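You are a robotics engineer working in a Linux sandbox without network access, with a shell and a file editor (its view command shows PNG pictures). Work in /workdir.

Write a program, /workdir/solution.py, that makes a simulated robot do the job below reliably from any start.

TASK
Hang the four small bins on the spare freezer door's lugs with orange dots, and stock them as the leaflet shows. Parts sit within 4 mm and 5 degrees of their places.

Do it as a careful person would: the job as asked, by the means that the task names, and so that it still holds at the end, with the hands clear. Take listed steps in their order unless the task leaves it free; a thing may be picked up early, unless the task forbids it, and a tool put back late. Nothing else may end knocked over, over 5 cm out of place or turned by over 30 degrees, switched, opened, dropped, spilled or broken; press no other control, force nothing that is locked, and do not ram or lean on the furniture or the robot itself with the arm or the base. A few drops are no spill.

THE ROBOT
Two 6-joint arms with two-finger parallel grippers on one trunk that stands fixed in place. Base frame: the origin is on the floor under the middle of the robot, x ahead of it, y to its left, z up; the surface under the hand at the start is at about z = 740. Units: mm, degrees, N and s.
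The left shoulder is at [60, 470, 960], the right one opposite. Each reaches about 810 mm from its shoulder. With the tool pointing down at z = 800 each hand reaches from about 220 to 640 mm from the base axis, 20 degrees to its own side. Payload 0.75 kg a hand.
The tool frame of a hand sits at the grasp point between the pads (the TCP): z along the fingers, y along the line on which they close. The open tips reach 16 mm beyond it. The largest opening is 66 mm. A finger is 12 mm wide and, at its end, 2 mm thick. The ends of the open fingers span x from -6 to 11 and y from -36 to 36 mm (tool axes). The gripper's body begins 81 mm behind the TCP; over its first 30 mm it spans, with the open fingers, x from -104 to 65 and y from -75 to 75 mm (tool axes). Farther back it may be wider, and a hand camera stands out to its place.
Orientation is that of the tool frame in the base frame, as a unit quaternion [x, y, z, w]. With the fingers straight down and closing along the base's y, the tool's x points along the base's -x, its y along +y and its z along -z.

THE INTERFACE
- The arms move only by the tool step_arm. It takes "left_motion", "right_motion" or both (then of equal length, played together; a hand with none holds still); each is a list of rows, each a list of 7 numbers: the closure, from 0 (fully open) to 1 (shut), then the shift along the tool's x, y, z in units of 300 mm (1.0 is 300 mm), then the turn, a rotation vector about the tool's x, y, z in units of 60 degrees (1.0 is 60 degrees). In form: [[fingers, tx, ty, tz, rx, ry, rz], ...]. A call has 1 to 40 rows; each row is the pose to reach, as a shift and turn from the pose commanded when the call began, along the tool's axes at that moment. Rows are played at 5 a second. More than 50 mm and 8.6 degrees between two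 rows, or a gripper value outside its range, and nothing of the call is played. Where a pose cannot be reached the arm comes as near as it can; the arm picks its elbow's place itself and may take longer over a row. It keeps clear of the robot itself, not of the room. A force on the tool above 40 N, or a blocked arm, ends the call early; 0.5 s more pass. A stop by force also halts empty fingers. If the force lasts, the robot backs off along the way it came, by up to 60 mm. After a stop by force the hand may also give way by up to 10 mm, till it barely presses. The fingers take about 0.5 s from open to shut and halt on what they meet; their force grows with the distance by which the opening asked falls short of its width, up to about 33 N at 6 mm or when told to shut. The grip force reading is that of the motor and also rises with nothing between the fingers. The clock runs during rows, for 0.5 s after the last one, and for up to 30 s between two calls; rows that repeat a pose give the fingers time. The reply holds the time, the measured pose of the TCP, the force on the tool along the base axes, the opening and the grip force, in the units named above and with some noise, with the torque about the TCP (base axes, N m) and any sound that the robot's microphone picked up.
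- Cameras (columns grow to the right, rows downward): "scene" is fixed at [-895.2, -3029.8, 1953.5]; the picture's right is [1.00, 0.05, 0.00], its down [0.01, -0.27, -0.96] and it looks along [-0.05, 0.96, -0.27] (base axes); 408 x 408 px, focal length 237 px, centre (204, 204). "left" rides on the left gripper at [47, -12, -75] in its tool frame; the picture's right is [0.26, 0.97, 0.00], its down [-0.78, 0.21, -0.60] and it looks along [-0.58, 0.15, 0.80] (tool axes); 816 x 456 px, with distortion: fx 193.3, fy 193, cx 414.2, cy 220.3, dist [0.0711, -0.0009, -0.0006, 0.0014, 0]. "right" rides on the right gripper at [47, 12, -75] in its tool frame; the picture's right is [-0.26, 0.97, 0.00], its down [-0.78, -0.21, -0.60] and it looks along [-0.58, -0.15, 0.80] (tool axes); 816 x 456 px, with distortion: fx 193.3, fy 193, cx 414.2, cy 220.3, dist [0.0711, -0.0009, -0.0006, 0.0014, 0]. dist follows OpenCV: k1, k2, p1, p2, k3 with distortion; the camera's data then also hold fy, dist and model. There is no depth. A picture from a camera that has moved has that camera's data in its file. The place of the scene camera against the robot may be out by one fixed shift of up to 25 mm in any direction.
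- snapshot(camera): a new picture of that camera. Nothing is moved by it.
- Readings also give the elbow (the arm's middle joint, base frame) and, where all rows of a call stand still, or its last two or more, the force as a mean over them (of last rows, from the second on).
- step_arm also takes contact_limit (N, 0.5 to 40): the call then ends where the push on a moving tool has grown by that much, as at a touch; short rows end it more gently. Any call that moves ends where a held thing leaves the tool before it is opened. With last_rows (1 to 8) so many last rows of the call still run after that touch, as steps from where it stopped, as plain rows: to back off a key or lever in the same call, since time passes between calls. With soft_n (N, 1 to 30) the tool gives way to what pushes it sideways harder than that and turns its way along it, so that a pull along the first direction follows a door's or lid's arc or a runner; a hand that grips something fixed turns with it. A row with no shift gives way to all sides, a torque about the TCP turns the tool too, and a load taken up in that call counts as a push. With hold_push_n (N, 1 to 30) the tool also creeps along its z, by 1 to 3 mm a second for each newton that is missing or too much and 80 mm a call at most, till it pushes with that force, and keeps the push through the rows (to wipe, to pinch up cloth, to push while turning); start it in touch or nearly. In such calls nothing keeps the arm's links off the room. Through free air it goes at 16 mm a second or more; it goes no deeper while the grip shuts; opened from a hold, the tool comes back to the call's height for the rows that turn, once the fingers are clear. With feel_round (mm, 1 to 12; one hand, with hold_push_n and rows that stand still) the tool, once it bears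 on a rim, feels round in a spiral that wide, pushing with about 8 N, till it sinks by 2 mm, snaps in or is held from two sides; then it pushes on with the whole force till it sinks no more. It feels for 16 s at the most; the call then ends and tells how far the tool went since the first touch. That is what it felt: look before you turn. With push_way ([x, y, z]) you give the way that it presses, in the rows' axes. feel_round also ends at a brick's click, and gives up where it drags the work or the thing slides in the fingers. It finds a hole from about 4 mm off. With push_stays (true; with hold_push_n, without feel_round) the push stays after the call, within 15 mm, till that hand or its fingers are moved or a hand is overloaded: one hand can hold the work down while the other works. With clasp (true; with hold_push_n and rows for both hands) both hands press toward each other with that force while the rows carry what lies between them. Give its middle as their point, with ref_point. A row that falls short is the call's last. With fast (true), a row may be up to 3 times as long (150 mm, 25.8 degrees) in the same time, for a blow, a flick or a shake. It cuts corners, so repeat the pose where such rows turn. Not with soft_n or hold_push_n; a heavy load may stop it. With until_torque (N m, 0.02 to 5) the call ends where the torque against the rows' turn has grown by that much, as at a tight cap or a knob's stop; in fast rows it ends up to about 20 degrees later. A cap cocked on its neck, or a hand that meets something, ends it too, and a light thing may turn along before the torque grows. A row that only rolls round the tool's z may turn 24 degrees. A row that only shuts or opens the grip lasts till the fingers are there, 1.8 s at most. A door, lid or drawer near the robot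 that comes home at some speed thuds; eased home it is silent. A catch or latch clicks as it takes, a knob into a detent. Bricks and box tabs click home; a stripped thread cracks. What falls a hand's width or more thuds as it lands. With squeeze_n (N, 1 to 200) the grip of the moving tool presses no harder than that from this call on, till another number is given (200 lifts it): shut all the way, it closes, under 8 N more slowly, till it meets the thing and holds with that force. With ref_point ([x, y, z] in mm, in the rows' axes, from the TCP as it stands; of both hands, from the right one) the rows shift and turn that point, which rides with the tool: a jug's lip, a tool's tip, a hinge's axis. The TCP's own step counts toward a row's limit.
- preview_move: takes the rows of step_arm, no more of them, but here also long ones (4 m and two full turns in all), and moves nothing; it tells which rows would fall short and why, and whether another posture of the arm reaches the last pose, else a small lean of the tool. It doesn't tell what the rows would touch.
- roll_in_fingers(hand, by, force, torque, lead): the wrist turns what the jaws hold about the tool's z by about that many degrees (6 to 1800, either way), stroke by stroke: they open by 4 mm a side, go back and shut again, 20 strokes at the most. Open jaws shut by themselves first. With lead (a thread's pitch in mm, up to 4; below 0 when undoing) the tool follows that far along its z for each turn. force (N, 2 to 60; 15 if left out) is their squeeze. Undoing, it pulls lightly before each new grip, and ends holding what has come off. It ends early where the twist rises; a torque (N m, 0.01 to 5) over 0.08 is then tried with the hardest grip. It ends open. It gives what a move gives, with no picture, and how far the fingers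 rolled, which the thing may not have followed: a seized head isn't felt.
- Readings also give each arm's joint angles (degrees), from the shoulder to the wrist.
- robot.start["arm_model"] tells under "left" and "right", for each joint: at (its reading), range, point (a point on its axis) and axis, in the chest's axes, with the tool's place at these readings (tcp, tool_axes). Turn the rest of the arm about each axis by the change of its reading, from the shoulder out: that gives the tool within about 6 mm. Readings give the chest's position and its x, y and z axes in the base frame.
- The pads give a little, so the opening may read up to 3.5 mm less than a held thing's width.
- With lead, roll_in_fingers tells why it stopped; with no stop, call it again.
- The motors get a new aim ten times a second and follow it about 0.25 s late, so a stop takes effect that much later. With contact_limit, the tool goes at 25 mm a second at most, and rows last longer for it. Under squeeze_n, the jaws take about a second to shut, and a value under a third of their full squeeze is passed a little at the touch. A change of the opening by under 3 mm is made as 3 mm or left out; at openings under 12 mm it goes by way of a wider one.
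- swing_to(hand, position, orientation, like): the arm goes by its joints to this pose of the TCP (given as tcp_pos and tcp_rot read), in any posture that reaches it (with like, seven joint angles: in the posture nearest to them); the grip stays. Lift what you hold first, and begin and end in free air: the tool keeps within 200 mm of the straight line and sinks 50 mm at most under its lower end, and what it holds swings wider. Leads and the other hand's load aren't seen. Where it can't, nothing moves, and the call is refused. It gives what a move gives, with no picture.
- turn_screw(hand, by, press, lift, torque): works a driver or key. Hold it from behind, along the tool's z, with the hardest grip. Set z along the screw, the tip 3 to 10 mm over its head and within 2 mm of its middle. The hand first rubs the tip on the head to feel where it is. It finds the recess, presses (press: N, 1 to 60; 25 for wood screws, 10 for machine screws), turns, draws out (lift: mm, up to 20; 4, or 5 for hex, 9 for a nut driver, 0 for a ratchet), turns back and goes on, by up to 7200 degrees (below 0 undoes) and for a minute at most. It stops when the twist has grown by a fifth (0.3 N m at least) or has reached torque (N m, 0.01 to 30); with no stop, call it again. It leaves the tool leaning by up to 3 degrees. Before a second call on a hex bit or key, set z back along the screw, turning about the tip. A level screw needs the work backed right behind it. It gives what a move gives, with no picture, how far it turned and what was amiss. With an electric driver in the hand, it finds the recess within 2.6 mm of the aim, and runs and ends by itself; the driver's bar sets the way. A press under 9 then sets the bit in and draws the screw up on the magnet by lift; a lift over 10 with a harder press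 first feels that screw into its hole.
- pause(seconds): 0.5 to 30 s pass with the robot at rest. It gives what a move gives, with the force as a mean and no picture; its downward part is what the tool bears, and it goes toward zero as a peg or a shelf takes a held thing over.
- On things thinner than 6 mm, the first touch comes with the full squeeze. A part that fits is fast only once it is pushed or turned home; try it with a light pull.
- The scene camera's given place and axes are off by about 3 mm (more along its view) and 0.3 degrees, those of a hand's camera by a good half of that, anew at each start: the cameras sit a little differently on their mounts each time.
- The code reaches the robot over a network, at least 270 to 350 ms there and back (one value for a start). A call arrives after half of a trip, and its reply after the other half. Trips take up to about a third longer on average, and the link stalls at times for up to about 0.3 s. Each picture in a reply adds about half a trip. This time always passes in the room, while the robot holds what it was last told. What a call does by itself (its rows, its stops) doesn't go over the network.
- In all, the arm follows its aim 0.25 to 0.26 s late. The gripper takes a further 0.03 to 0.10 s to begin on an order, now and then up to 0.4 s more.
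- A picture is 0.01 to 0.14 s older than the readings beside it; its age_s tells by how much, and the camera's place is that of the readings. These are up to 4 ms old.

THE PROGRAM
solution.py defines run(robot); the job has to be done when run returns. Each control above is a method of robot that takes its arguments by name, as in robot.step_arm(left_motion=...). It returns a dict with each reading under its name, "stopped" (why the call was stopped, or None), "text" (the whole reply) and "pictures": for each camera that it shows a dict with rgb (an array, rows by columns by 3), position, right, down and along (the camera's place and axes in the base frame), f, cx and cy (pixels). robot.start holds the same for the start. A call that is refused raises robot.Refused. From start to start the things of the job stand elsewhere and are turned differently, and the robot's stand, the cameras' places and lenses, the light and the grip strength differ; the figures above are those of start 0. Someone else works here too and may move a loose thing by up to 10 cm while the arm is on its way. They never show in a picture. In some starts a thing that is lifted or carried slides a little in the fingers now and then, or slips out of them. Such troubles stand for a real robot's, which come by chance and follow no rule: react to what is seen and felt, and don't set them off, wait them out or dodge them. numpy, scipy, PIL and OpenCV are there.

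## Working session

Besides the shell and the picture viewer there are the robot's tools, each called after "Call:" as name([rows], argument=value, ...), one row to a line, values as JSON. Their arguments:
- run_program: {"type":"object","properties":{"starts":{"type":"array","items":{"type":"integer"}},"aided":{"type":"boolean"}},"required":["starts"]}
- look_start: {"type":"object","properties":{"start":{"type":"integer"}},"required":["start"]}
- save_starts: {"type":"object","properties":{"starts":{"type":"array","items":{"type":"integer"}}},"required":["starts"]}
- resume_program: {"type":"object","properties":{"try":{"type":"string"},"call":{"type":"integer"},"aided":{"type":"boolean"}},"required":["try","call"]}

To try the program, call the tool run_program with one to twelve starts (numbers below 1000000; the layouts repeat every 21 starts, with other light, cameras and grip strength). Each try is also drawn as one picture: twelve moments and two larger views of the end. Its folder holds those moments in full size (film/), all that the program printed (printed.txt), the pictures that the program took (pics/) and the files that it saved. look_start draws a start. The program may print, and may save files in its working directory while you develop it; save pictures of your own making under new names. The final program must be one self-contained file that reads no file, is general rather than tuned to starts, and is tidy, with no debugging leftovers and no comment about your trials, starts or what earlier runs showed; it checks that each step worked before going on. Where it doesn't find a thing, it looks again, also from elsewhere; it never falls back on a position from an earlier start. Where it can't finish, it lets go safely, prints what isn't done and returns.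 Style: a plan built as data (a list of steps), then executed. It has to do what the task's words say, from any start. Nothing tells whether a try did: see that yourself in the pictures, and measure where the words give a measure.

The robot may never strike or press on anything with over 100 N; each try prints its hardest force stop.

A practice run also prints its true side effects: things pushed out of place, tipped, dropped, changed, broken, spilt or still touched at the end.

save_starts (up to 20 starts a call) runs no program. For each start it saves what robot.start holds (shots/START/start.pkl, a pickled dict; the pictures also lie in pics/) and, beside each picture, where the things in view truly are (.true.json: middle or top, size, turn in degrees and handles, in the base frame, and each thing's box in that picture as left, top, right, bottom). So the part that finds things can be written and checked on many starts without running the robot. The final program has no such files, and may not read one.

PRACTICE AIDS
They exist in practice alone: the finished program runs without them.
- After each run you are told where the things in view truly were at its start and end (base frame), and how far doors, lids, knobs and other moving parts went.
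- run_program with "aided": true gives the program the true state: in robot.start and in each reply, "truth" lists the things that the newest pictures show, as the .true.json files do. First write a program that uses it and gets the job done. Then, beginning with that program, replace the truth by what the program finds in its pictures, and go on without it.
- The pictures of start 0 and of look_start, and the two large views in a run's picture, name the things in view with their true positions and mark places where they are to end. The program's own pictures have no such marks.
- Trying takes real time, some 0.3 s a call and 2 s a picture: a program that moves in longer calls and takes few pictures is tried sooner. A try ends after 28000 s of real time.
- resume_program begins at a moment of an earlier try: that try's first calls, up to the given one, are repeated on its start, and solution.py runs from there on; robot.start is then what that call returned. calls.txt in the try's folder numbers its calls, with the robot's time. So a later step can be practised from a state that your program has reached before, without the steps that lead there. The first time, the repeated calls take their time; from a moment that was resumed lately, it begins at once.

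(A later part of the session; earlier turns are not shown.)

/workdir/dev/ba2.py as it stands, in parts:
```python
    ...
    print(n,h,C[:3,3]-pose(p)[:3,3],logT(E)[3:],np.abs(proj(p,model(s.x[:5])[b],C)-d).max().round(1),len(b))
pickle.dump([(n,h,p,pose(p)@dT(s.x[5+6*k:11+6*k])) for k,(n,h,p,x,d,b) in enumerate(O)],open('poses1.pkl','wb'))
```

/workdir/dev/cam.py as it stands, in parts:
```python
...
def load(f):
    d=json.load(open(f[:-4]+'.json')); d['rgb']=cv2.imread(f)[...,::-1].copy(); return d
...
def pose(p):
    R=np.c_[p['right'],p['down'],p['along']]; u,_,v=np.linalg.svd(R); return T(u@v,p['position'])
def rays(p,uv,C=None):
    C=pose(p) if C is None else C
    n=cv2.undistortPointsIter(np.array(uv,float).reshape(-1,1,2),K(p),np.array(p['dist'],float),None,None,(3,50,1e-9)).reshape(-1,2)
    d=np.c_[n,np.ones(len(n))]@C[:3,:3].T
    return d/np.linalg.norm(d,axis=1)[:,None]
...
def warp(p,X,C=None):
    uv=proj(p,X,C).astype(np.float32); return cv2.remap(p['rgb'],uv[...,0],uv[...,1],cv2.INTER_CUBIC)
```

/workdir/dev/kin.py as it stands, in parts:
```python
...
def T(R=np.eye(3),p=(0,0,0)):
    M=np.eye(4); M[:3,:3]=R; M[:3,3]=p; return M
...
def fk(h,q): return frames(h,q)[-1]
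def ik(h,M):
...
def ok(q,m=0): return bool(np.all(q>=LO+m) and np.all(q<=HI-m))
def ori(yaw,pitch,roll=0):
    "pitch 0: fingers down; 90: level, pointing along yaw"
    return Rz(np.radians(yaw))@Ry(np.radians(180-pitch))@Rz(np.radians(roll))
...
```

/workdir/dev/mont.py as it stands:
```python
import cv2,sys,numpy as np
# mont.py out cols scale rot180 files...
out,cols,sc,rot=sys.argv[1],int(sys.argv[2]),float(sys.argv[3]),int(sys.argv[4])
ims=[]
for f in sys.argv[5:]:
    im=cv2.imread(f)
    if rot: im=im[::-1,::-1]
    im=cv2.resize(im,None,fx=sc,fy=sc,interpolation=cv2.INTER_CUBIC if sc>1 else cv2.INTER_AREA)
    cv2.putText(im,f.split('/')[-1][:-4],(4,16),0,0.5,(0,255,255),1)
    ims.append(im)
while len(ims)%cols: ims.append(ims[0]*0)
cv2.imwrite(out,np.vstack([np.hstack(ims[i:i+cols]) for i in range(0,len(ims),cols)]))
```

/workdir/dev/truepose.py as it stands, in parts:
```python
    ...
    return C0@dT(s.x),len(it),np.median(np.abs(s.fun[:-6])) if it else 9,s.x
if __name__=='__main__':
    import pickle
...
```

```bash
cd /workdir/dev; cat > rect1.py <<'EOF'
from cam import *
import pickle
P={n:(p,C) for n,h,p,C in pickle.load(open('poses1.pkl','rb'))}
def grid(im,u0,v0,s,du,dv,step=10):
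    im=np.ascontiguousarray(im[...,::-1]); H,W=im.shape[:2]
    for u in range(-2000,2000,step):
        x=int(round((u-u0)*du/s))
        if 0<=x<W: cv2.line(im,(x,0),(x,8),(0,255,0),1); cv2.putText(im,str(u),(x-10,20),0,0.3,(0,160,0),1) if u%(2*step)==0 else None
        y=int(round((u-v0)*dv/s))
        if 0<=y<H: cv2.line(im,(0,y),(8,y),(0,255,0),1); cv2.putText(im,str(u),(10,y+3),0,0.3,(0,160,0),1)
    return im
if __name__=='__main__':
    o=[]; s=0.25
    for n,y0 in [('5:19',360),('3:door4',360),('5:21',150),('3:door3',150)]:
        p,C=P[n]; y,z=np.meshgrid(y0-s*np.arange(280),980-s*np.arange(880))
        o.append(grid(warp(p,np.stack([y*0+631.1,y,z],-1),C),y0,980,s,-1,-1))
    for n,yy in [('5:19',125),('3:door4',125),('5:12',107)]:
        p,C=P[n]; x,z=np.meshgrid(615+s*np.arange(300),980-s*np.arange(880))
        o.append(grid(warp(p,np.stack([x,x*0+yy,z],-1),C),615,980,s,1,-1))
    cv2.imwrite('../pics/m.png',np.hstack(o))
EOF
python3 rect1.py; cd ..; python3 dev/mont.py pics/m2.png 2 1 1 pics/e0[0-5].png
```

```text
(no output)
```

View /workdir/pics/m.png

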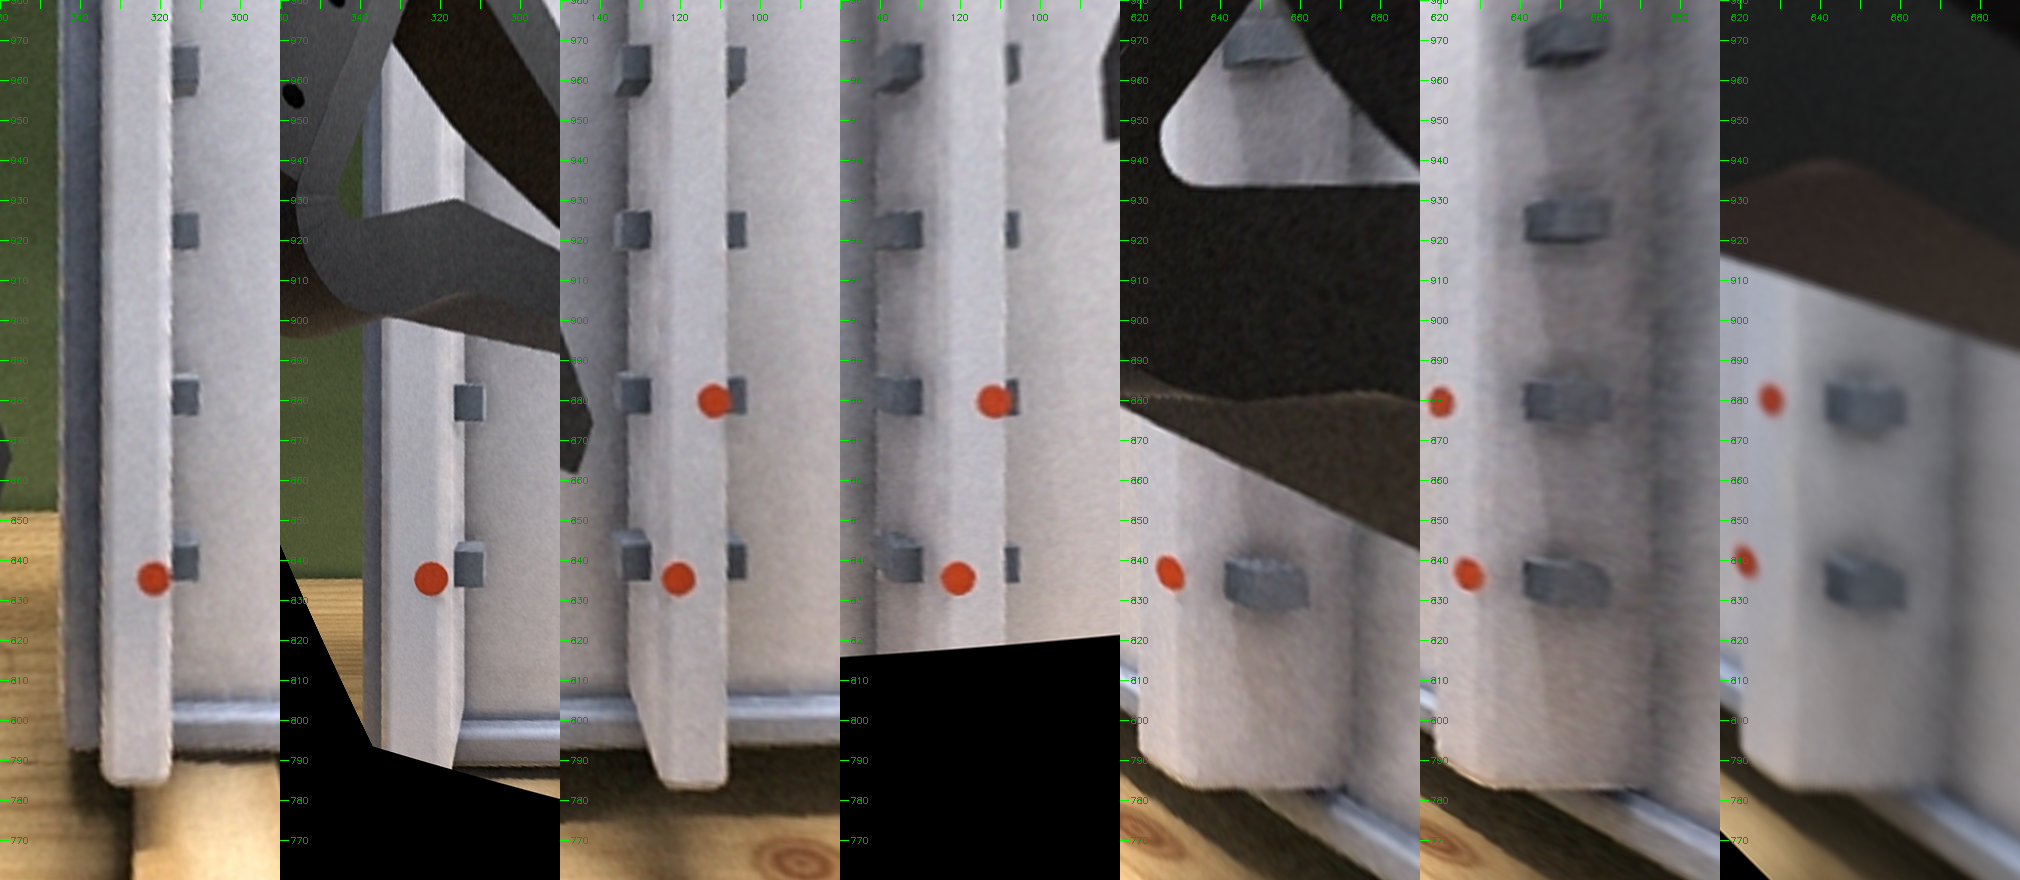

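View /workdir/pics/m2.png

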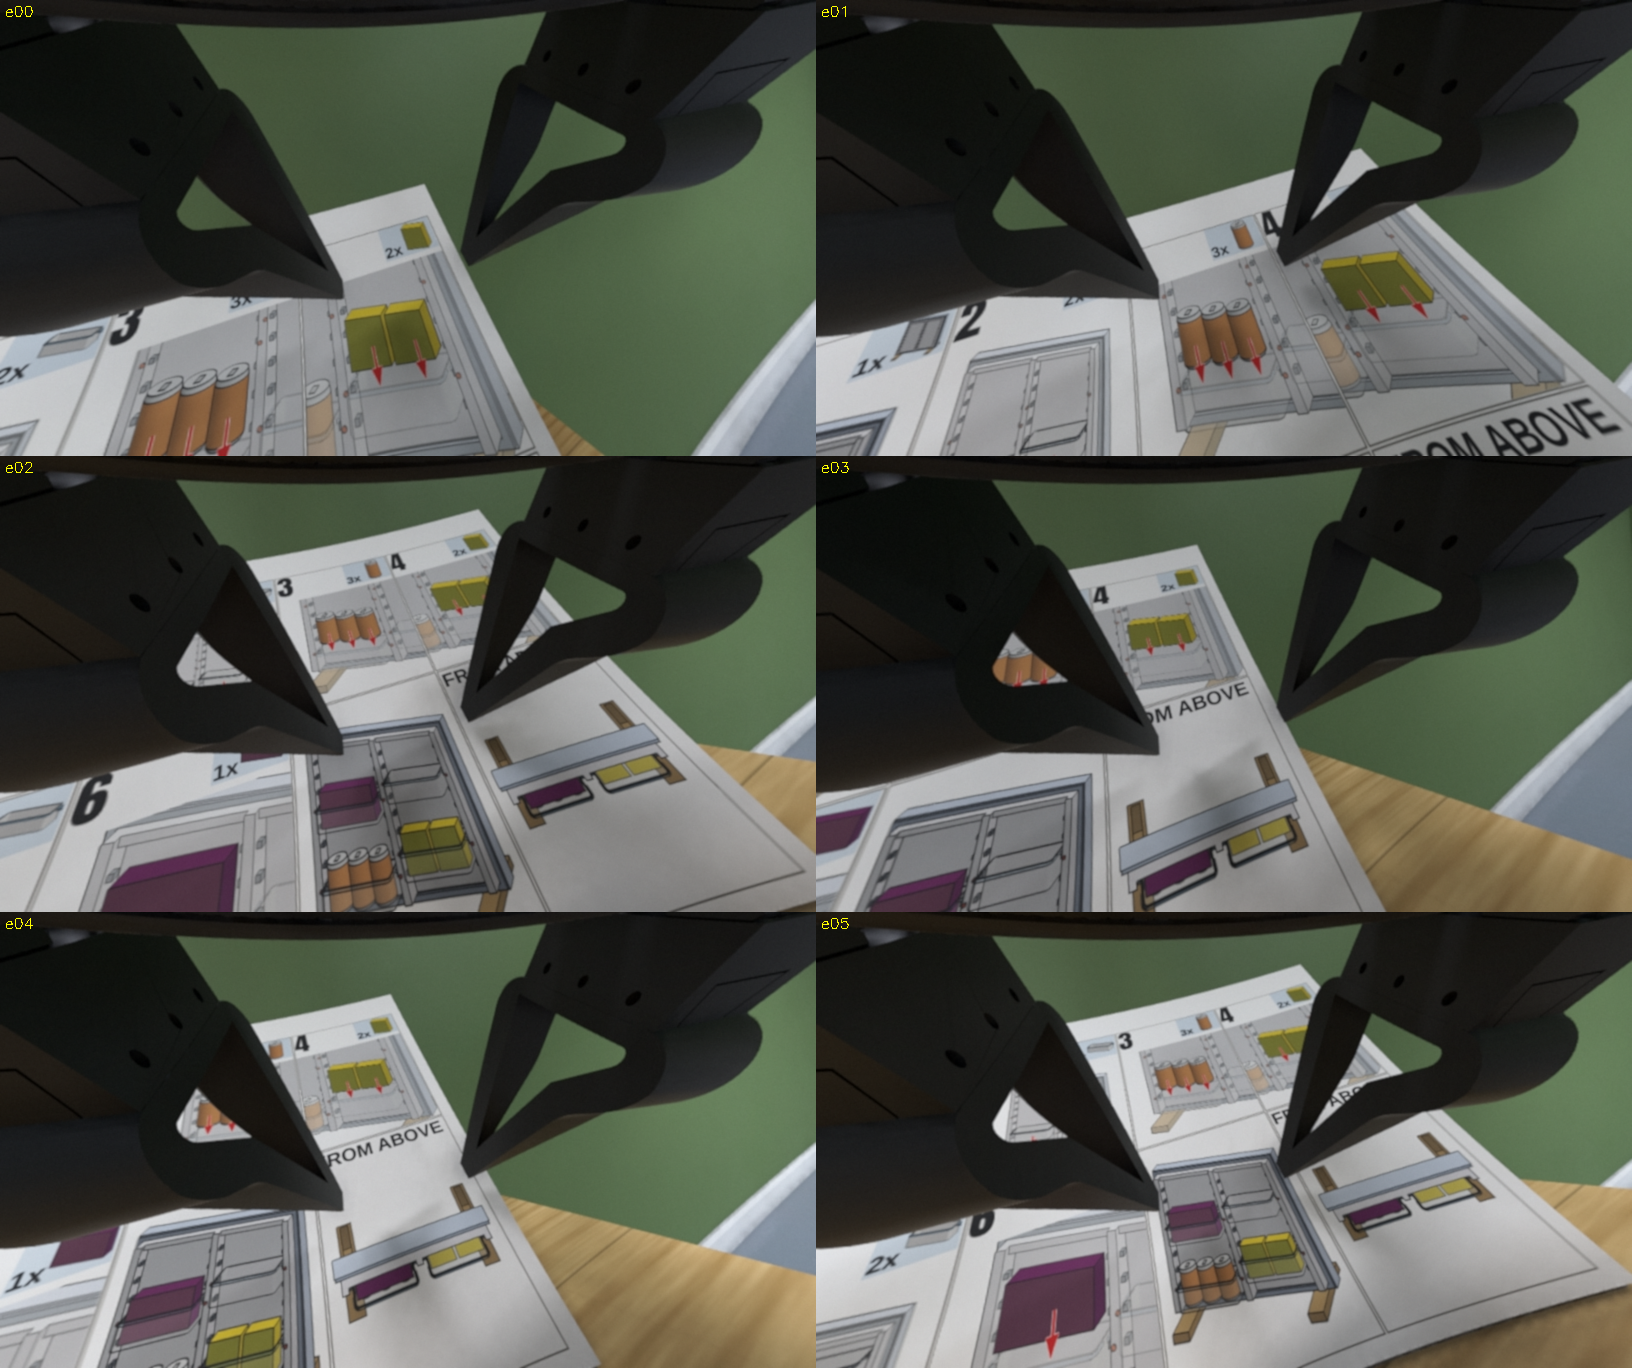

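```bash
cd /workdir/dev; cat > leaf.py <<'EOF'
from cam import *
import pickle
l=pickle.load(open('../runs/005_start1/log.pkl','rb'))
o=[]
for i,(u,v) in [(2,(580,775-456)),(3,(1205-816,830-456)),(4,(415,1250-912))]:
    p=list(l[i][4]['pictures'].values())[0]
    a=np.radians(-15); r=np.array([np.sin(a),-np.cos(a),0]); t=np.radians(27); f=np.array([np.cos(a),np.sin(a),0]); up=f*np.sin(t)+np.array([0,0,np.cos(t)]); n=np.cross(r,up)
    C=pose(p); d=rays(p,[(815-u,455-v)])[0]; c=C[:3,3]+d*((np.array([800,-372,873.])-C[:3,3])@n/(d@n))
    U,V=np.meshgrid(np.arange(-65,65,0.1),np.arange(40,-40,-0.1))
    o.append(warp(p,c+U[...,None]*r+V[...,None]*up)); cv2.imwrite(f'../pics/lf{i}.png',o[-1][...,::-1])
cv2.imwrite('../pics/m.png',np.vstack(o[:2])[...,::-1])
EOF
python3 leaf.py
```

```text
(no output)
```

View /workdir/pics/m.png

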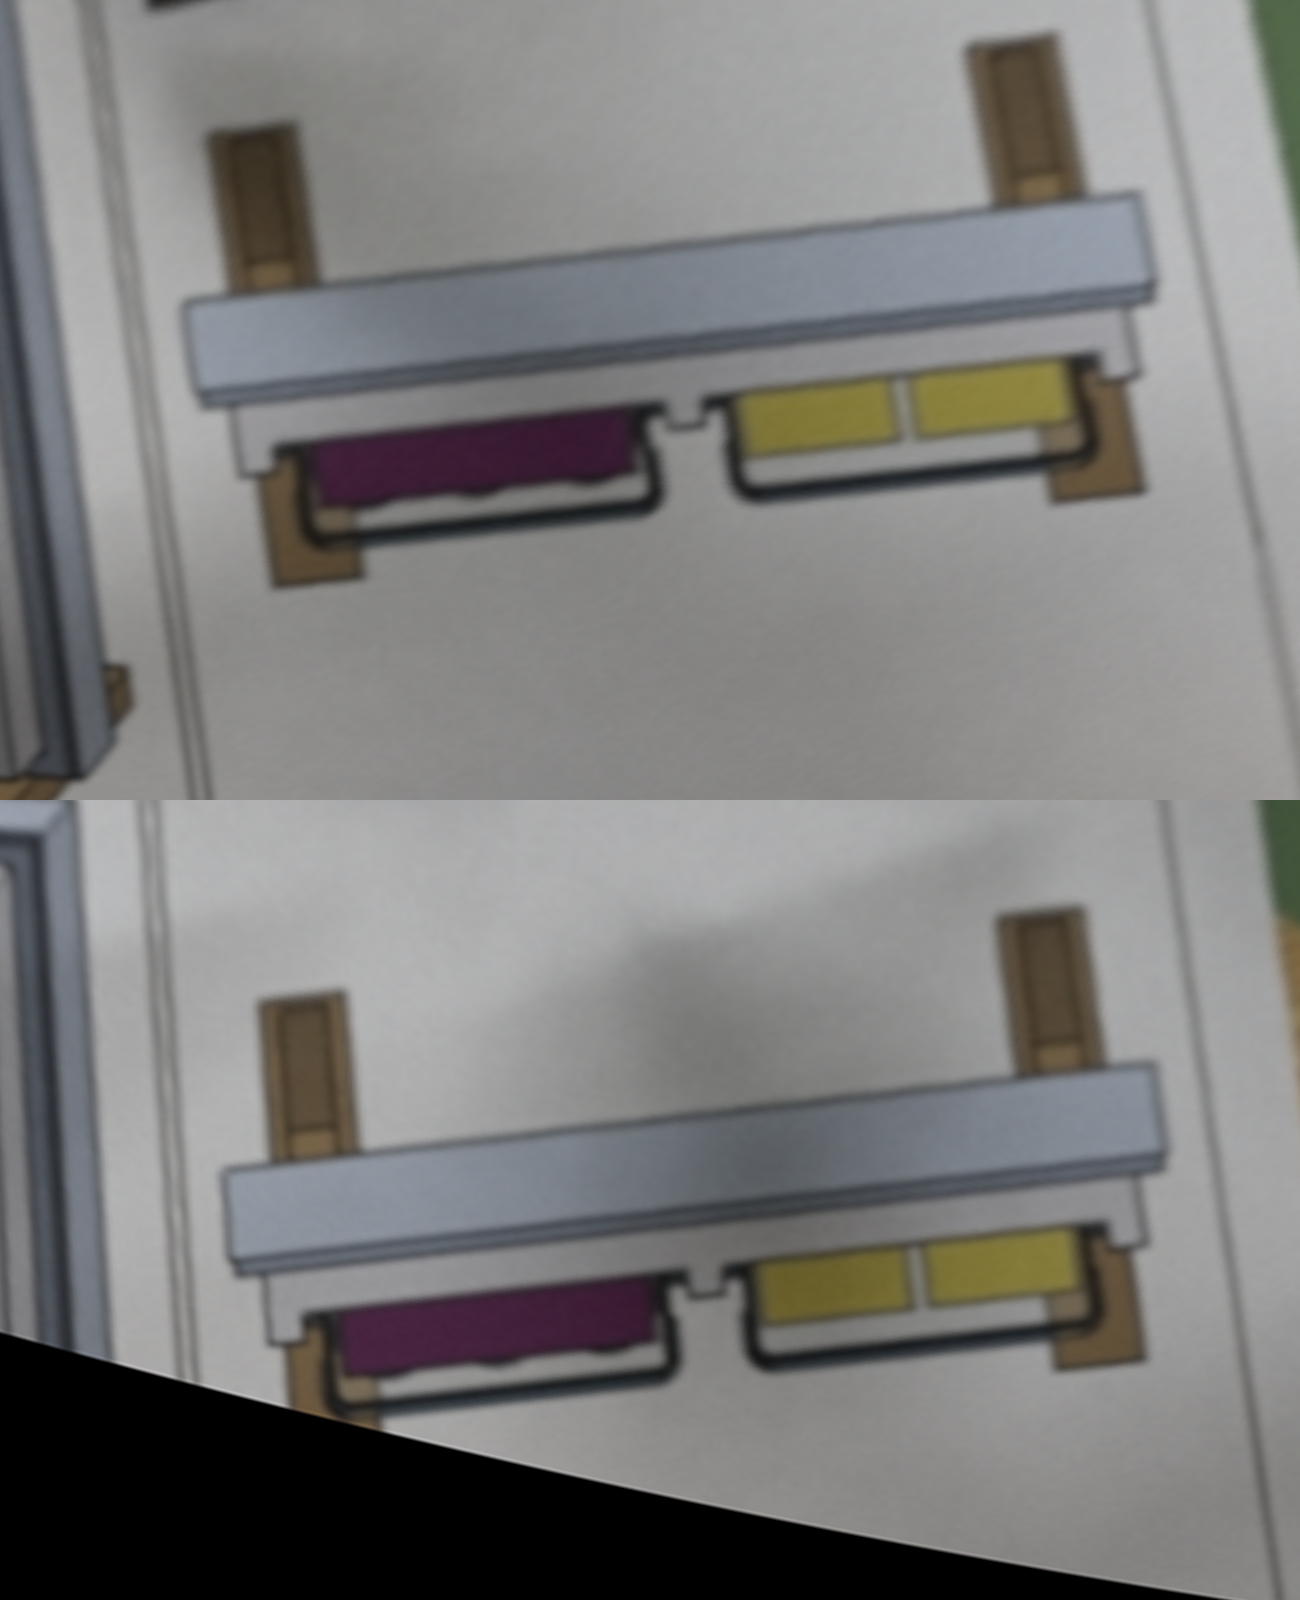

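```bash
cd /workdir/dev; cat > leaf2.py <<'EOF'
from rect1 import *
im=cv2.imread('../pics/lf2.png')[...,::-1]
src=np.float32([(208,132),(1057,33),(1146,491),(273,588)])
H=cv2.getPerspectiveTransform(src,np.float32([(1,800),(-1,800),(-1,570),(1,570)]))
q=cv2.perspectiveTransform(np.float32([[(184,300),(1141,191),(1156,298),(202,407)]]),H)[0]; print(q)
k=240/np.abs(q[:,0]).mean(); print(k)
s=0.27
H=cv2.getPerspectiveTransform(src,np.float32([((250-y)/s,(740-x)/s) for y,x in [(k,800),(-k,800),(-k,570),(k,570)]]))
o=cv2.warpPerspective(np.ascontiguousarray(im),H,(1860,680),flags=cv2.INTER_CUBIC)
o=np.clip(o*1.5,0,255).astype(np.uint8)
W=o.shape[1]; o=np.ascontiguousarray(o[...,::-1])
for y in range(-250,251,10):
    x=int(round((250-y)/s)); cv2.line(o,(x,630),(x,640),(0,0,255),1); cv2.line(o,(x,465),(x,470),(0,0,255),1)
    if y%20==0: cv2.putText(o,str(y),(x-12,655),0,0.4,(0,0,255),1)
for xx in range(560,741,10):
    y=int(round((740-xx)/s)); cv2.line(o,(915,y),(935,y),(0,0,255),1); cv2.putText(o,str(xx),(940,y+4),0,0.4,(0,0,255),1)
cv2.imwrite('../pics/m.png',o)
EOF
python3 leaf2.py
```

```text
[[  1.1112072 716.57     ]
 [ -1.1202881 716.2153   ]
 [ -1.106549  662.7711   ]
 [  1.1041702 662.3502   ]]
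216.10843
```

View /workdir/pics/m.png

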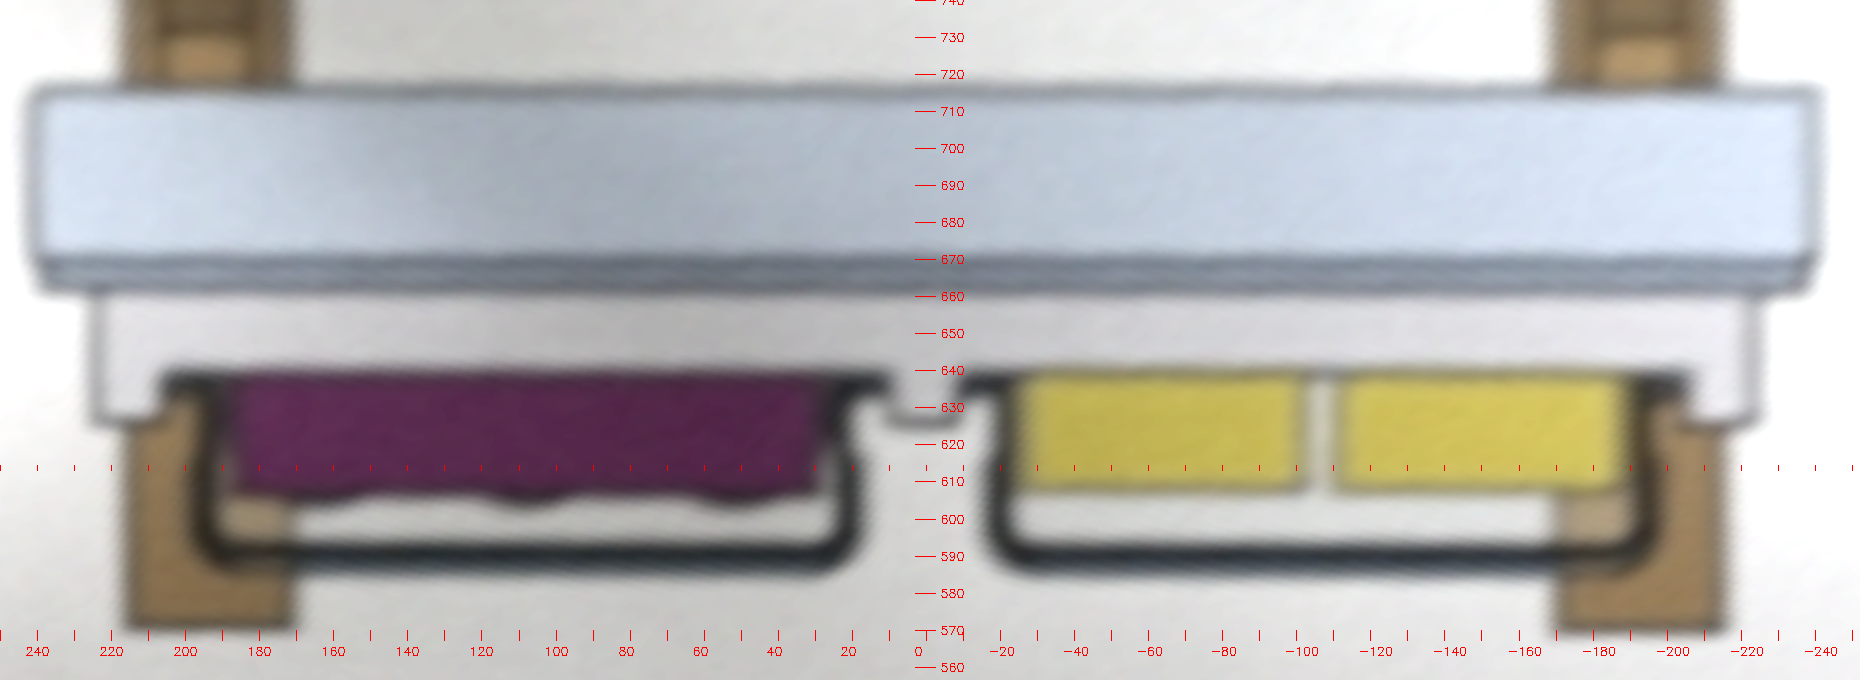

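```bash
cd /workdir; cat > dev/arm0.py <<'EOF'
import pickle
np.set_printoptions(suppress=True,precision=2,linewidth=160)
inv=np.linalg.inv
class Arm:
    def __init__(s,robot,h):
        s.r=robot; s.h=h; s.last=robot.start; s.cmd=None; s.g=0.; s.log=[]
    def q(s): return np.delete(s.last[s.h+'_joint angles'],2)
    def M(s): return T(Rot.from_quat(s.last[s.h+'_tcp_rot']).as_matrix(),s.last[s.h+'_tcp_pos'])
    def solve(s,M,near=None):
        near=s.q() if near is None else near
        return min([q for q in ik(s.h,M) if ok(q)],key=lambda q:np.abs(q-near).max())
    def swing(s,M):
        q=s.solve(M); s.last=s.r.swing_to(hand=s.h,position=M[:3,3].tolist(),orientation=Rot.from_matrix(M[:3,:3]).as_quat().tolist(),like=np.insert(q,2,0).tolist()); s.cmd=M; s.qc=q
        s.log.append(('swing',s.qc,s.last))
    def rows(s,Ms,**kw):
        rows=[]
        for M in Ms:
            D=inv(s.cmd)@M; rows.append([s.g]+(D[:3,3]/300).tolist()+(np.degrees(Rot.from_matrix(D[:3,:3]).as_rotvec())/60).tolist())
        s.last=s.r.step_arm(**{s.h+'_motion':rows},**kw); s.cmd=Ms[-1]; s.qc=s.solve(s.cmd,s.qc)
        if s.last['stopped']: print('STOP',s.last['stopped'])
        s.log.append(('rows',s.qc,{k:v for k,v in s.last.items() if k!='pictures'}))
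    def line(s,M,step=25,hold=1,**kw):
        D=inv(s.cmd)@M; rv=Rot.from_matrix(D[:3,:3]).as_rotvec(); n=int(max(1,np.ceil(np.linalg.norm(D[:3,3])/step),np.ceil(np.degrees(np.linalg.norm(rv))/(step/4))))
        s.rows([s.cmd@T(Rot.from_rotvec(rv*k/n).as_matrix(),D[:3,3]*k/n) for k in range(1,n+1)]+[M]*hold,**kw)
EOF
cat > dev/ex1.py <<'EOF'
def run(robot):
    A=Arm(robot,'left')
    A.swing(T(ori(-20,45),(480,250,960)))
    print(A.q()-A.qc)
    print(robot.preview_move(left_motion=[[0,0,0,2,0,0,0]])['text'])
    print(robot.preview_move(left_motion=[[0,0,0,.1,0,0,0]]))
    A.rows([A.cmd]); print(A.last.keys()); print(A.last['text'])
    q0=A.qc.copy()
    for d in list(np.arange(0.25,3.1,0.25))+list(np.arange(2.75,-3.1,-0.25))+list(np.arange(-2.75,0.1,0.25)):
        A.rows([fk('left',q0+d)]); print(round(A.last['t'],1),d,A.q()-q0,A.last['left_wrist_force'])
    for k in range(3):
        A.last=robot.pause(seconds=2); print('pause',A.q()-q0)
    M0=A.cmd
    for k in range(4):
        A.line(T(ori(-20,45),(380,450,1100))); A.line(T(ori(0,10,60),(380,450,1100))); A.line(T(ori(0,10,60),(480,250,1000)));  A.line(M0); print(A.q()-A.qc,A.M()[:3,3])
    pickle.dump(A.log,open('log.pkl','wb'))
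EOF
(sed '/^if __name__/,$d' dev/kin.py; cat dev/arm0.py dev/ex1.py) > solution.py
```

```text
(no output)
```

Call:
run_program(starts=[1])

```text
start 1: the program ran to its end; ended at 115 s after 71 calls; force stops 0; side effects: none; picture: runs/006_start1/film.png
truly, at the start (base frame, mm): small door bin middle [397.0, 451.0, 774.0], turned -90.0 degrees; small door bin middle [397.0, 239.0, 774.0], turned -90.0 degrees; small door bin middle [503.0, 451.0, 774.0], turned -90.0 degrees; small door bin middle [503.0, 239.0, 774.0], turned -90.0 degrees; peach nectar can middle [399.0, 35.0, 793.0], turned -110.0 degrees; peach nectar can middle [399.0, -49.0, 793.0], turned -85.0 degrees; peach nectar can middle [399.0, -133.0, 793.0], turned -60.0 degrees; lemon ice carton middle [399.0, -233.0, 790.0], turned -87.0 degrees; lemon ice carton middle [484.0, -243.0, 790.0], turned 25.0 degrees; freeze pop box middle [499.0, -35.0, 793.0], turned -88.0 degrees; blue t-shirt middle [490.0, -495.0, 779.0], its own corners (two of the hem, then the upper outer ends) [[409.0, -490.0, 746.0], [485.0, -472.0, 745.0], [506.0, -593.0, 745.0], [429.0, -422.0, 747.0]], the middle of its top edge [582.0, -548.0, 746.0], 17% lying open; white tub middle [481.0, -505.0, 777.0], turned -90.0 degrees; spare freezer door middle [685.0, 116.0, 981.0], turned -90.0 degrees
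truly, at the end (base frame, mm): small door bin middle [397.0, 451.0, 774.0], turned -90.0 degrees; small door bin middle [397.0, 239.0, 774.0], turned -90.0 degrees; small door bin middle [503.0, 451.0, 774.0], turned -90.0 degrees; small door bin middle [503.0, 239.0, 774.0], turned -90.0 degrees; peach nectar can middle [399.0, 35.0, 793.0], turned -110.0 degrees; peach nectar can middle [399.0, -49.0, 793.0], turned -85.0 degrees; peach nectar can middle [399.0, -133.0, 793.0], turned -60.0 degrees; lemon ice carton middle [399.0, -233.0, 790.0], turned -87.0 degrees; lemon ice carton middle [484.0, -243.0, 790.0], turned 25.0 degrees; freeze pop box middle [499.0, -35.0, 793.0], turned -88.0 degrees; bin tray middle [451.0, 345.0, 747.0], turned -90.0 degrees; spare freezer door middle [685.0, 116.0, 981.0], turned -90.0 degrees; stock tray middle [451.0, -105.0, 747.0], turned -90.0 degrees; blue t-shirt middle [490.0, -495.0, 779.0], its own corners (two of the hem, then the upper outer ends) [[409.0, -490.0, 746.0], [485.0, -472.0, 745.0], [506.0, -593.0, 745.0], [429.0, -422.0, 747.0]], the middle of its top edge [582.0, -548.0, 746.0], 17% lying open; white tub middle [481.0, -505.0, 777.0], turned -90.0 degrees
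23 3.52 2.64 2.77 2.25 1.48] [0.9, -1.1, -4.5]
23.6 1.75 [2.13 3.22 2.14 2.57 2.35 0.88] [1.7, -1.9, -3.9]
24.6 1.5 [1.93 3.12 2.04 1.97 1.95 1.18] [1.3, -0.2, -4.0]
25.7 1.25 [1.53 2.82 1.94 1.57 1.45 0.88] [2.5, -1.2, -2.5]
26.8 1.0 [ 1.03  2.62  1.64  2.87  1.35 -0.82] [0.2, -1.3, -5.2]
27.8 0.75 [ 0.93  2.42  1.24  1.87  1.35 -0.52] [0.7, -0.9, -4.8]
28.9 0.5 [ 0.63  1.92  1.14  1.87  0.85 -0.72] [1.1, -1.4, -4.3]
29.9 0.25 [ 0.53  1.72  1.14  0.57  0.65 -0.12] [1.0, -1.1, -3.9]
31.0 0.0 [ 0.23  1.62  0.74  0.67  0.35 -0.42] [0.5, -0.3, -4.1]
32.0 -0.25 [ 0.13  1.32  0.54 -0.43 -0.05  0.08] [1.8, -1.7, -3.2]
33.1 -0.5 [-0.17  1.22  0.04  0.17  0.05 -1.02] [-0.6, -0.6, -5.6]
34.2 -0.75 [-0.47  0.82 -0.06  0.07 -0.55 -1.22] [0.4, -1.8, -5.1]
35.3 -1.0 [-0.67  0.62 -0.36 -0.93 -0.75 -1.12] [2.1, -2.2, -3.2]
36.5 -1.25 [-0.97  0.32 -0.46 -0.13 -0.85 -2.12] [0.7, -1.0, -5.8]
37.6 -1.5 [-1.17  0.22 -0.96 -0.53 -0.95 -2.42] [0.7, -0.7, -5.7]
38.7 -1.75 [-1.37  0.02 -1.16 -1.13 -1.25 -2.32] [-0.7, -0.9, -5.4]
39.9 -2.0 [-1.87 -0.38 -1.26 -0.53 -1.75 -3.22] [0.5, -1.0, -4.5]
41.0 -2.25 [-2.07 -0.68 -1.46 -1.13 -1.75 -3.22] [0.7, -0.6, -4.4]
42.0 -2.5 [-2.27 -0.78 -1.96 -1.13 -1.85 -3.72] [0.4, -0.7, -4.7]
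43.5 -2.75 [-2.67 -1.08 -2.06 -2.23 -2.65 -3.52] [2.9, -0.1, -3.3]
44.8 -3.0 [-2.67 -1.38 -2.26 -3.23 -2.55 -3.02] [1.2, -0.3, -4.2]
45.8 -2.75 [-2.67 -1.38 -2.26 -3.33 -2.55 -1.82] [2.9, -2.8, -3.7]
46.9 -2.5 [-2.67 -1.48 -2.26 -1.83 -2.35 -3.32] [0.7, -0.4, -2.0]
48.0 -2.25 [-2.47 -1.48 -2.16 -2.03 -2.25 -2.22] [3.2, -2.0, 0.8]
49.0 -2.0 [-2.17 -1.48 -1.96 -2.53 -1.55 -1.22] [0.3, -0.3, 0.6]
50.2 -1.75 [-2.07 -1.38 -1.76 -1.23 -1.55 -2.12] [0.6, 0.9, 2.6]
51.2 -1.5 [-1.77 -1.28 -1.36 -1.43 -1.35 -1.92] [0.9, 0.3, 3.3]
52.3 -1.25 [-1.57 -0.88 -1.26 -0.83 -0.95 -1.52] [-1.1, 0.5, 1.0]
53.4 -1.0 [-1.17 -0.68 -1.06 -1.13 -0.75 -1.12] [1.0, 1.7, 3.9]
54.5 -0.75 [-1.07 -0.48 -0.56 -0.23 -0.45 -1.12] [-1.1, 0.0, 2.2]
55.5 -0.5 [-0.77 -0.18 -0.46 -0.03 -0.25 -1.02] [0.3, 0.0, 2.4]
56.6 -0.25 [-0.47  0.02 -0.06 -0.83 -0.25  0.48] [0.8, 0.2, 3.1]
57.7 0.0 [-0.37  0.42  0.04  0.77  0.35 -0.82] [-0.3, -0.1, 1.8]
pause [-0.27  0.42  0.04  0.87  0.45 -0.92]
pause [-0.27  0.42  0.14  0.87  0.45 -0.92]
pause [-0.27  0.42  0.14  0.87  0.45 -0.92]
[-0.27  1.42  0.04  0.47  0.35 -0.52] [479.7 253.4 947.1]
[-0.17  1.62 -0.06  0.07  0.55  0.18] [479.7 252.3 946.6]
[-0.37  1.52 -0.06  0.67  0.15 -0.82] [480.8 252.6 947.6]
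[-0.47  1.52 -0.26  1.07  0.75 -1.42] [480.7 253.9 947.7]
```

```bash
cd /workdir; head -48 runs/006_start1/printed.txt | cut -c1-420
```

```text
[ 0.33  1.62 -0.26  0.37  0.75 -0.12]
left hand would fall short: row 1 (row 1: joint 2 at its end (1 is at the shoulder); short by 269.0 mm and 0.0 degrees; no clear posture reaches the last pose from here)
{'stopped': None, 'text': 'every row is in reach', 'every row is in reach': '', 'pictures': {}}
dict_keys(['stopped', 'text', 't', 'left_tcp_pos', 'left_tcp_rot', 'left_wrist_force', 'left_mean force', 'left_moment', 'left_grip_width', 'left_gripper_force', 'left_joint angles', 'left_elbow', 'right_tcp_pos', 'right_tcp_rot', 'right_wrist_force', 'right_mean force', 'right_moment', 'right_grip_width', 'right_gripper_force', 'right_joint angles', 'right_elbow', "left joints allow a turn about the tool's z of", 'c
t: 4.6
left_tcp_pos: [477.7, 249.3, 946.9]
left_tcp_rot: [0.162, 0.915, -0.063, 0.364]
left_wrist_force: [6.4, -5.2, -1.8]
left_mean force: [6.52, -5.36, -1.95]
left_moment: [0.01, 0.11, 0.13]
left_grip_width: 66.1
left_gripper_force: 0.1
left_joint angles: [31.1, 4.9, 0.0, 117.7, -27.8, 16.5, 34.7]
left_elbow: [133.0, 426.0, 1254.0]
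right_tcp_pos: [300.4, -469.6, 1156.2]
right_tcp_rot: [-0.003, 1.0, -0.001, -0.008]
right_wrist_force: [1.6, -0.4, 0.8]
right_mean force: [0.74, -0.3, 0.98]
right_moment: [0.06, 0.09, 0.03]
right_grip_width: 66.1
right_gripper_force: 0.1
right_joint angles: [0.1, -19.1, 0.0, 91.0, -0.1, 109.0, -0.2]
right_elbow: [18.0, -470.0, 1263.0]
left joints allow a turn about the tool's z of: [210.0, -140.0]
chest position: [-0.1, -0.1, 960.0]
chest axes: [[1.0, 0.0, 0.0], [0.0, 1.0, 0.0], [0.0, 0.0, 1.0]]
5.7 0.25 [0.23 1.42 0.34 0.27 0.35 0.08] [4.7, -4.2, -1.8]
6.7 0.5 [0.23 1.42 0.44 0.37 0.75 0.18] [4.4, -1.7, 1.8]
7.8 0.75 [0.53 1.42 0.64 0.67 1.25 0.68] [1.3, 0.1, 0.7]
8.9 1.0 [0.93 1.42 0.74 0.67 1.65 1.08] [1.6, 0.6, 1.3]
10.1 1.25 [1.13 1.62 1.24 1.27 1.65 1.18] [-0.7, -0.6, 2.1]
11.1 1.5 [1.33 1.92 1.34 1.57 1.95 1.28] [0.3, 0.9, 3.4]
12.2 1.75 [1.43 2.02 1.84 1.57 1.95 1.88] [1.1, 0.2, 3.5]
13.3 2.0 [1.53 2.42 2.04 3.17 2.45 0.68] [-2.1, 1.0, 0.6]
14.4 2.25 [1.93 2.62 2.34 2.17 2.25 2.18] [2.3, 0.6, 2.2]
15.5 2.5 [2.33 2.92 2.54 2.37 3.05 2.78] [-1.0, 0.3, 2.6]
16.9 2.75 [2.33 3.12 2.84 3.17 2.65 2.28] [0.4, 0.5, 3.1]
17.9 3.0 [2.63 3.42 3.04 2.87 3.05 2.88] [-0.6, 2.2, 2.5]
19.0 2.75 [2.83 3.52 3.04 3.17 2.95 2.28] [0.9, -0.6, 0.7]
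20.2 2.5 [2.73 3.52 2.94 3.67 2.85 1.58] [-1.3, 0.3, -1.9]
21.2 2.25 [2.63 3.52 2.84 2.37 2.65 2.18] [0.0, 0.9, -1.8]
22.3 2.0 [2.23 3.52 2.64 2.77 2.25 1.48] [0.9, -1.1, -4.5]
23.6 1.75 [2.13 3.22 2.14 2.57 2.35 0.88] [1.7, -1.9, -3.9]
24.6 1.5 [1.93 3.12 2.04 1.97 1.95 1.18] [1.3, -0.2, -4.0]
25.7 1.25 [1.53 2.82 1.94 1.57 1.45 0.88] [2.5, -1.2, -2.5]
26.8 1.0 [ 1.03  2.62  1.64  2.87  1.35 -0.82] [0.2, -1.3, -5.2]
27.8 0.75 [ 0.93  2.42  1.24  1.87  1.35 -0.52] [0.7, -0.9, -4.8]
28.9 0.5 [ 0.63  1.92  1.14  1.87  0.85 -0.72] [1.1, -1.4, -4.3]
```

```bash
cd /workdir; cat > dev/ex1.py <<'EOF'
def run(robot):
    A=Arm(robot,'left')
    A.swing(T(ori(-20,35),(520,250,900)))
    def show(n): 
        E=A.M()@inv(A.cmd); print(n,round(A.last['t'],1),A.q()-A.qc,A.M()[:3,3]-M0[:3,3],np.degrees(Rot.from_matrix(E[:3,:3]).as_rotvec()))
    M0=A.cmd
    for k in range(6): A.rows([A.cmd]); show('still')
    for k in range(10): A.rows([T(p=(0,0.3,0))@A.cmd]); show('y.3')
    for k in range(10): A.rows([T(p=(0,-1,0))@A.cmd]); show('y-1')
    for k in range(10): A.rows([T(p=(0,0,-1.5))@A.cmd]*3); show('z-1.5')
    for k in range(8): A.line(T(p=(0,0,30))@M0); A.line(M0,step=5); show('down30')
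    q0=A.qc.copy()
    for k in range(6):
        A.line(T(p=(0,0,30*(-1)**k))@M0)
        A.rows([fk('left',q0+a*np.array([.6,1,.6,.6,.6,.6])) for a in (1.2,1.2,-1,-1,.8,.8,-.6,-.6,.4,.4,-.2,-.2,0,0)]); show('dither')
    log=[]
    for p,o in [((420,560,850),(-50,45)),((400,600,830),(-90,50)),((430,590,840),(-90,30)),((430,560,850),(-90,0)),((420,540,850),(0,0)),((420,450,870),(0,0)),((420,345,850),(0,0)),((420,345,850),(0,25)),((390,345,835),(0,45)),((390,450,860),(0,40)),((390,540,835),(0,45)),((480,345,850),(-40,0)),((480,345,850),(40,0)),((520,345,850),(0,20))]:
        M=T(ori(*o),p); A.line(T(p=(0,0,40))@A.cmd); A.line(T(p=(0,0,40))@M); A.line(T(p=(0,0,8))@M); log.append((A.last,robot.snapshot(camera='left')))
    pickle.dump(log,open('log.pkl','wb'))
EOF
(sed '/^if __name__/,$d' dev/kin.py; cat dev/arm0.py dev/ex1.py) > solution.py
```

```text
(no output)
```

Call:
run_program(starts=[1], aided=true)

```text
start 1: the program ran to its end; ended at 187 s after 121 calls; force stops 0; side effects: none; picture: runs/007_start1/film.png
truly, at the start (base frame, mm): small door bin middle [397.0, 451.0, 774.0], turned -90.0 degrees; small door bin middle [397.0, 239.0, 774.0], turned -90.0 degrees; small door bin middle [503.0, 451.0, 774.0], turned -90.0 degrees; small door bin middle [503.0, 239.0, 774.0], turned -90.0 degrees; peach nectar can middle [399.0, 35.0, 793.0], turned -110.0 degrees; peach nectar can middle [399.0, -49.0, 793.0], turned -85.0 degrees; peach nectar can middle [399.0, -133.0, 793.0], turned -60.0 degrees; lemon ice carton middle [399.0, -233.0, 790.0], turned -87.0 degrees; lemon ice carton middle [484.0, -243.0, 790.0], turned 25.0 degrees; freeze pop box middle [499.0, -35.0, 793.0], turned -88.0 degrees; blue t-shirt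 middle [490.0, -495.0, 779.0], its own corners (two of the hem, then the upper outer ends) [[409.0, -490.0, 746.0], [485.0, -472.0, 745.0], [506.0, -593.0, 745.0], [429.0, -422.0, 747.0]], the middle of its top edge [582.0, -548.0, 746.0], 17% lying open; white tub middle [481.0, -505.0, 777.0], turned -90.0 degrees; spare freezer door middle [685.0, 116.0, 981.0], turned -90.0 degrees
truly, at the end (base frame, mm): small door bin middle [397.0, 451.0, 774.0], turned -90.0 degrees; small door bin middle [397.0, 239.0, 774.0], turned -90.0 degrees; small door bin middle [503.0, 451.0, 774.0], turned -90.0 degrees; small door bin middle [503.0, 239.0, 774.0], turned -90.0 degrees; peach nectar can middle [399.0, 35.0, 793.0], turned -110.0 degrees; peach nectar can middle [399.0, -49.0, 793.0], turned -85.0 degrees; peach nectar can middle [399.0, -133.0, 793.0], turned -60.0 degrees; lemon ice carton middle [399.0, -233.0, 790.0], turned -87.0 degrees; lemon ice carton middle [484.0, -243.0, 790.0], turned 25.0 degrees; freeze pop box middle [499.0, -35.0, 793.0], turned -88.0 degrees; bin tray middle [451.0, 345.0, 747.0], turned -90.0 degrees; red tub middle [476.0, 758.0, 777.0], turned -90.0 degrees; green shorts middle [477.0, 767.0, 777.0], its own corners (two of the hem, then the upper outer ends) [[425.0, 776.0, 745.0], [430.0, 659.0, 745.0], [538.0, 644.0, 747.0], [565.0, 794.0, 747.0]], the middle of its top edge [493.0, 689.0, 745.0], 18% lying open; blue t-shirt middle [490.0, -495.0, 779.0], its own corners (two of the hem, then the upper outer ends) [[409.0, -490.0, 746.0], [485.0, -472.0, 745.0], [506.0, -593.0, 745.0], [429.0, -422.0, 747.0]], the middle of its top edge [582.0, -548.0, 746.0], 17% lying open; white tub middle [481.0, -505.0, 777.0],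 turned -90.0 degrees
0.04]
y-1 26.3 [-0.45  0.46  0.82  0.45  0.19 -0.71] [-4.1  2.5 -9. ] [0.59 1.26 0.07]
y-1 27.4 [-0.58  0.38  0.84  0.62  0.12 -0.96] [-4.   2.4 -8.9] [0.59 1.26 0.07]
y-1 28.4 [-0.51  0.31  0.95  0.58  0.16 -0.92] [-4.2  1.8 -8.8] [0.67 1.25 0.21]
y-1 29.5 [-0.43  0.34  0.97  0.34  0.1  -0.66] [-4.3  0.4 -9.2] [0.7  1.24 0.11]
y-1 30.5 [-0.36  0.26  0.99  0.3   0.13 -0.61] [-4.6 -1.  -9. ] [0.7  1.24 0.11]
z-1.5 32.0 [-0.36  0.41  0.79  0.22  0.38 -0.45] [ -4.6  -1.  -10.8] [0.79 1.34 0.24]
z-1.5 33.5 [-0.36  0.35  0.69  0.36  0.22 -0.59] [ -3.8  -1.9 -11.2] [0.68 1.14 0.11]
z-1.5 34.9 [-0.36  0.4   0.6   0.29  0.27 -0.54] [ -3.2  -2.3 -12.3] [0.62 1.   0.21]
z-1.5 36.4 [-0.36  0.34  0.51  0.33  0.21 -0.68] [ -2.6  -2.6 -12.2] [0.53 0.91 0.07]
z-1.5 37.9 [-0.36  0.38  0.42  0.37  0.26 -0.63] [ -2.5  -2.7 -14.3] [0.6  0.89 0.21]
z-1.5 39.3 [-0.36  0.52  0.33  0.31  0.2  -0.59] [ -2.1  -3.  -15.8] [0.5  0.91 0.18]
z-1.5 40.8 [-0.26  0.36  0.24  0.45  0.24 -0.64] [ -1.9  -3.4 -15.8] [0.4  0.78 0.02]
z-1.5 42.2 [-0.26  0.4   0.15  0.4   0.28 -0.7 ] [ -1.5  -3.5 -17. ] [0.4  0.78 0.02]
z-1.5 43.7 [-0.26  0.34  0.17  0.56  0.22 -0.86] [ -1.4  -3.9 -18.3] [0.38 0.68 0.03]
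z-1.5 45.1 [-0.26  0.37  0.18  0.61  0.27 -0.93] [ -1.5  -3.9 -19.3] [ 0.41  0.67 -0.08]
down30 49.0 [ 0.13  0.27  0.18  0.25  0.37 -0.34] [-3.1 -0.1 -3.8] [ 0.5   0.77 -0.3 ]
down30 53.0 [ 0.13  0.37  0.08  0.35  0.27 -0.64] [-2.7 -0.3 -4.7] [ 0.37  0.68 -0.33]
down30 56.9 [ 0.13  0.37  0.18  0.35  0.27 -0.74] [-3.2  0.1 -4.6] [ 0.41  0.67 -0.43]
down30 60.8 [ 0.03  0.27  0.28  0.55  0.27 -0.94] [-3.4  0.4 -4.1] [ 0.41  0.67 -0.43]
down30 64.8 [ 0.03  0.37  0.18  0.45  0.27 -0.84] [-2.5  0.2 -4.6] [ 0.41  0.67 -0.43]
down30 68.7 [ 0.03  0.27  0.38  0.25  0.07 -0.44] [-3.2  1.  -5.2] [ 0.45  0.66 -0.18]
down30 72.6 [ 0.03  0.27  0.28  0.35  0.27 -0.64] [-3.1  0.9 -4.6] [ 0.48  0.66 -0.29]
down30 76.5 [ 0.03  0.37  0.28  0.25  0.27 -0.54] [-2.9  1.3 -5.7] [ 0.48  0.88 -0.2 ]
dither 81.6 [-0.17  0.97  0.38  0.15  0.47 -0.44] [ -3.8   4.  -11.8] [ 1.05  1.55 -0.04]
dither 86.7 [ 0.03  0.67  0.88  0.25 -0.03 -0.34] [ -6.1   2.4 -11.6] [ 0.68  1.36 -0.15]
dither 91.9 [ 0.03  1.17  0.28 -0.15  0.07 -0.24] [ -3.3   2.  -12.5] [ 1.04  1.3  -0.15]
dither 97.0 [-0.07  0.97  0.58 -0.15  0.17 -0.04] [ -4.7   3.3 -12.3] [0.88 1.44 0.02]
dither 102.1 [-0.27  0.67  0.68 -0.05  0.17 -0.14] [ -4.    4.5 -10.5] [0.72 1.35 0.1 ]
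dither 107.2 [-0.17  0.77  0.48  0.15  0.07  0.06] [-3.4  3.6 -9.9] [0.47 1.17 0.4 ]
```

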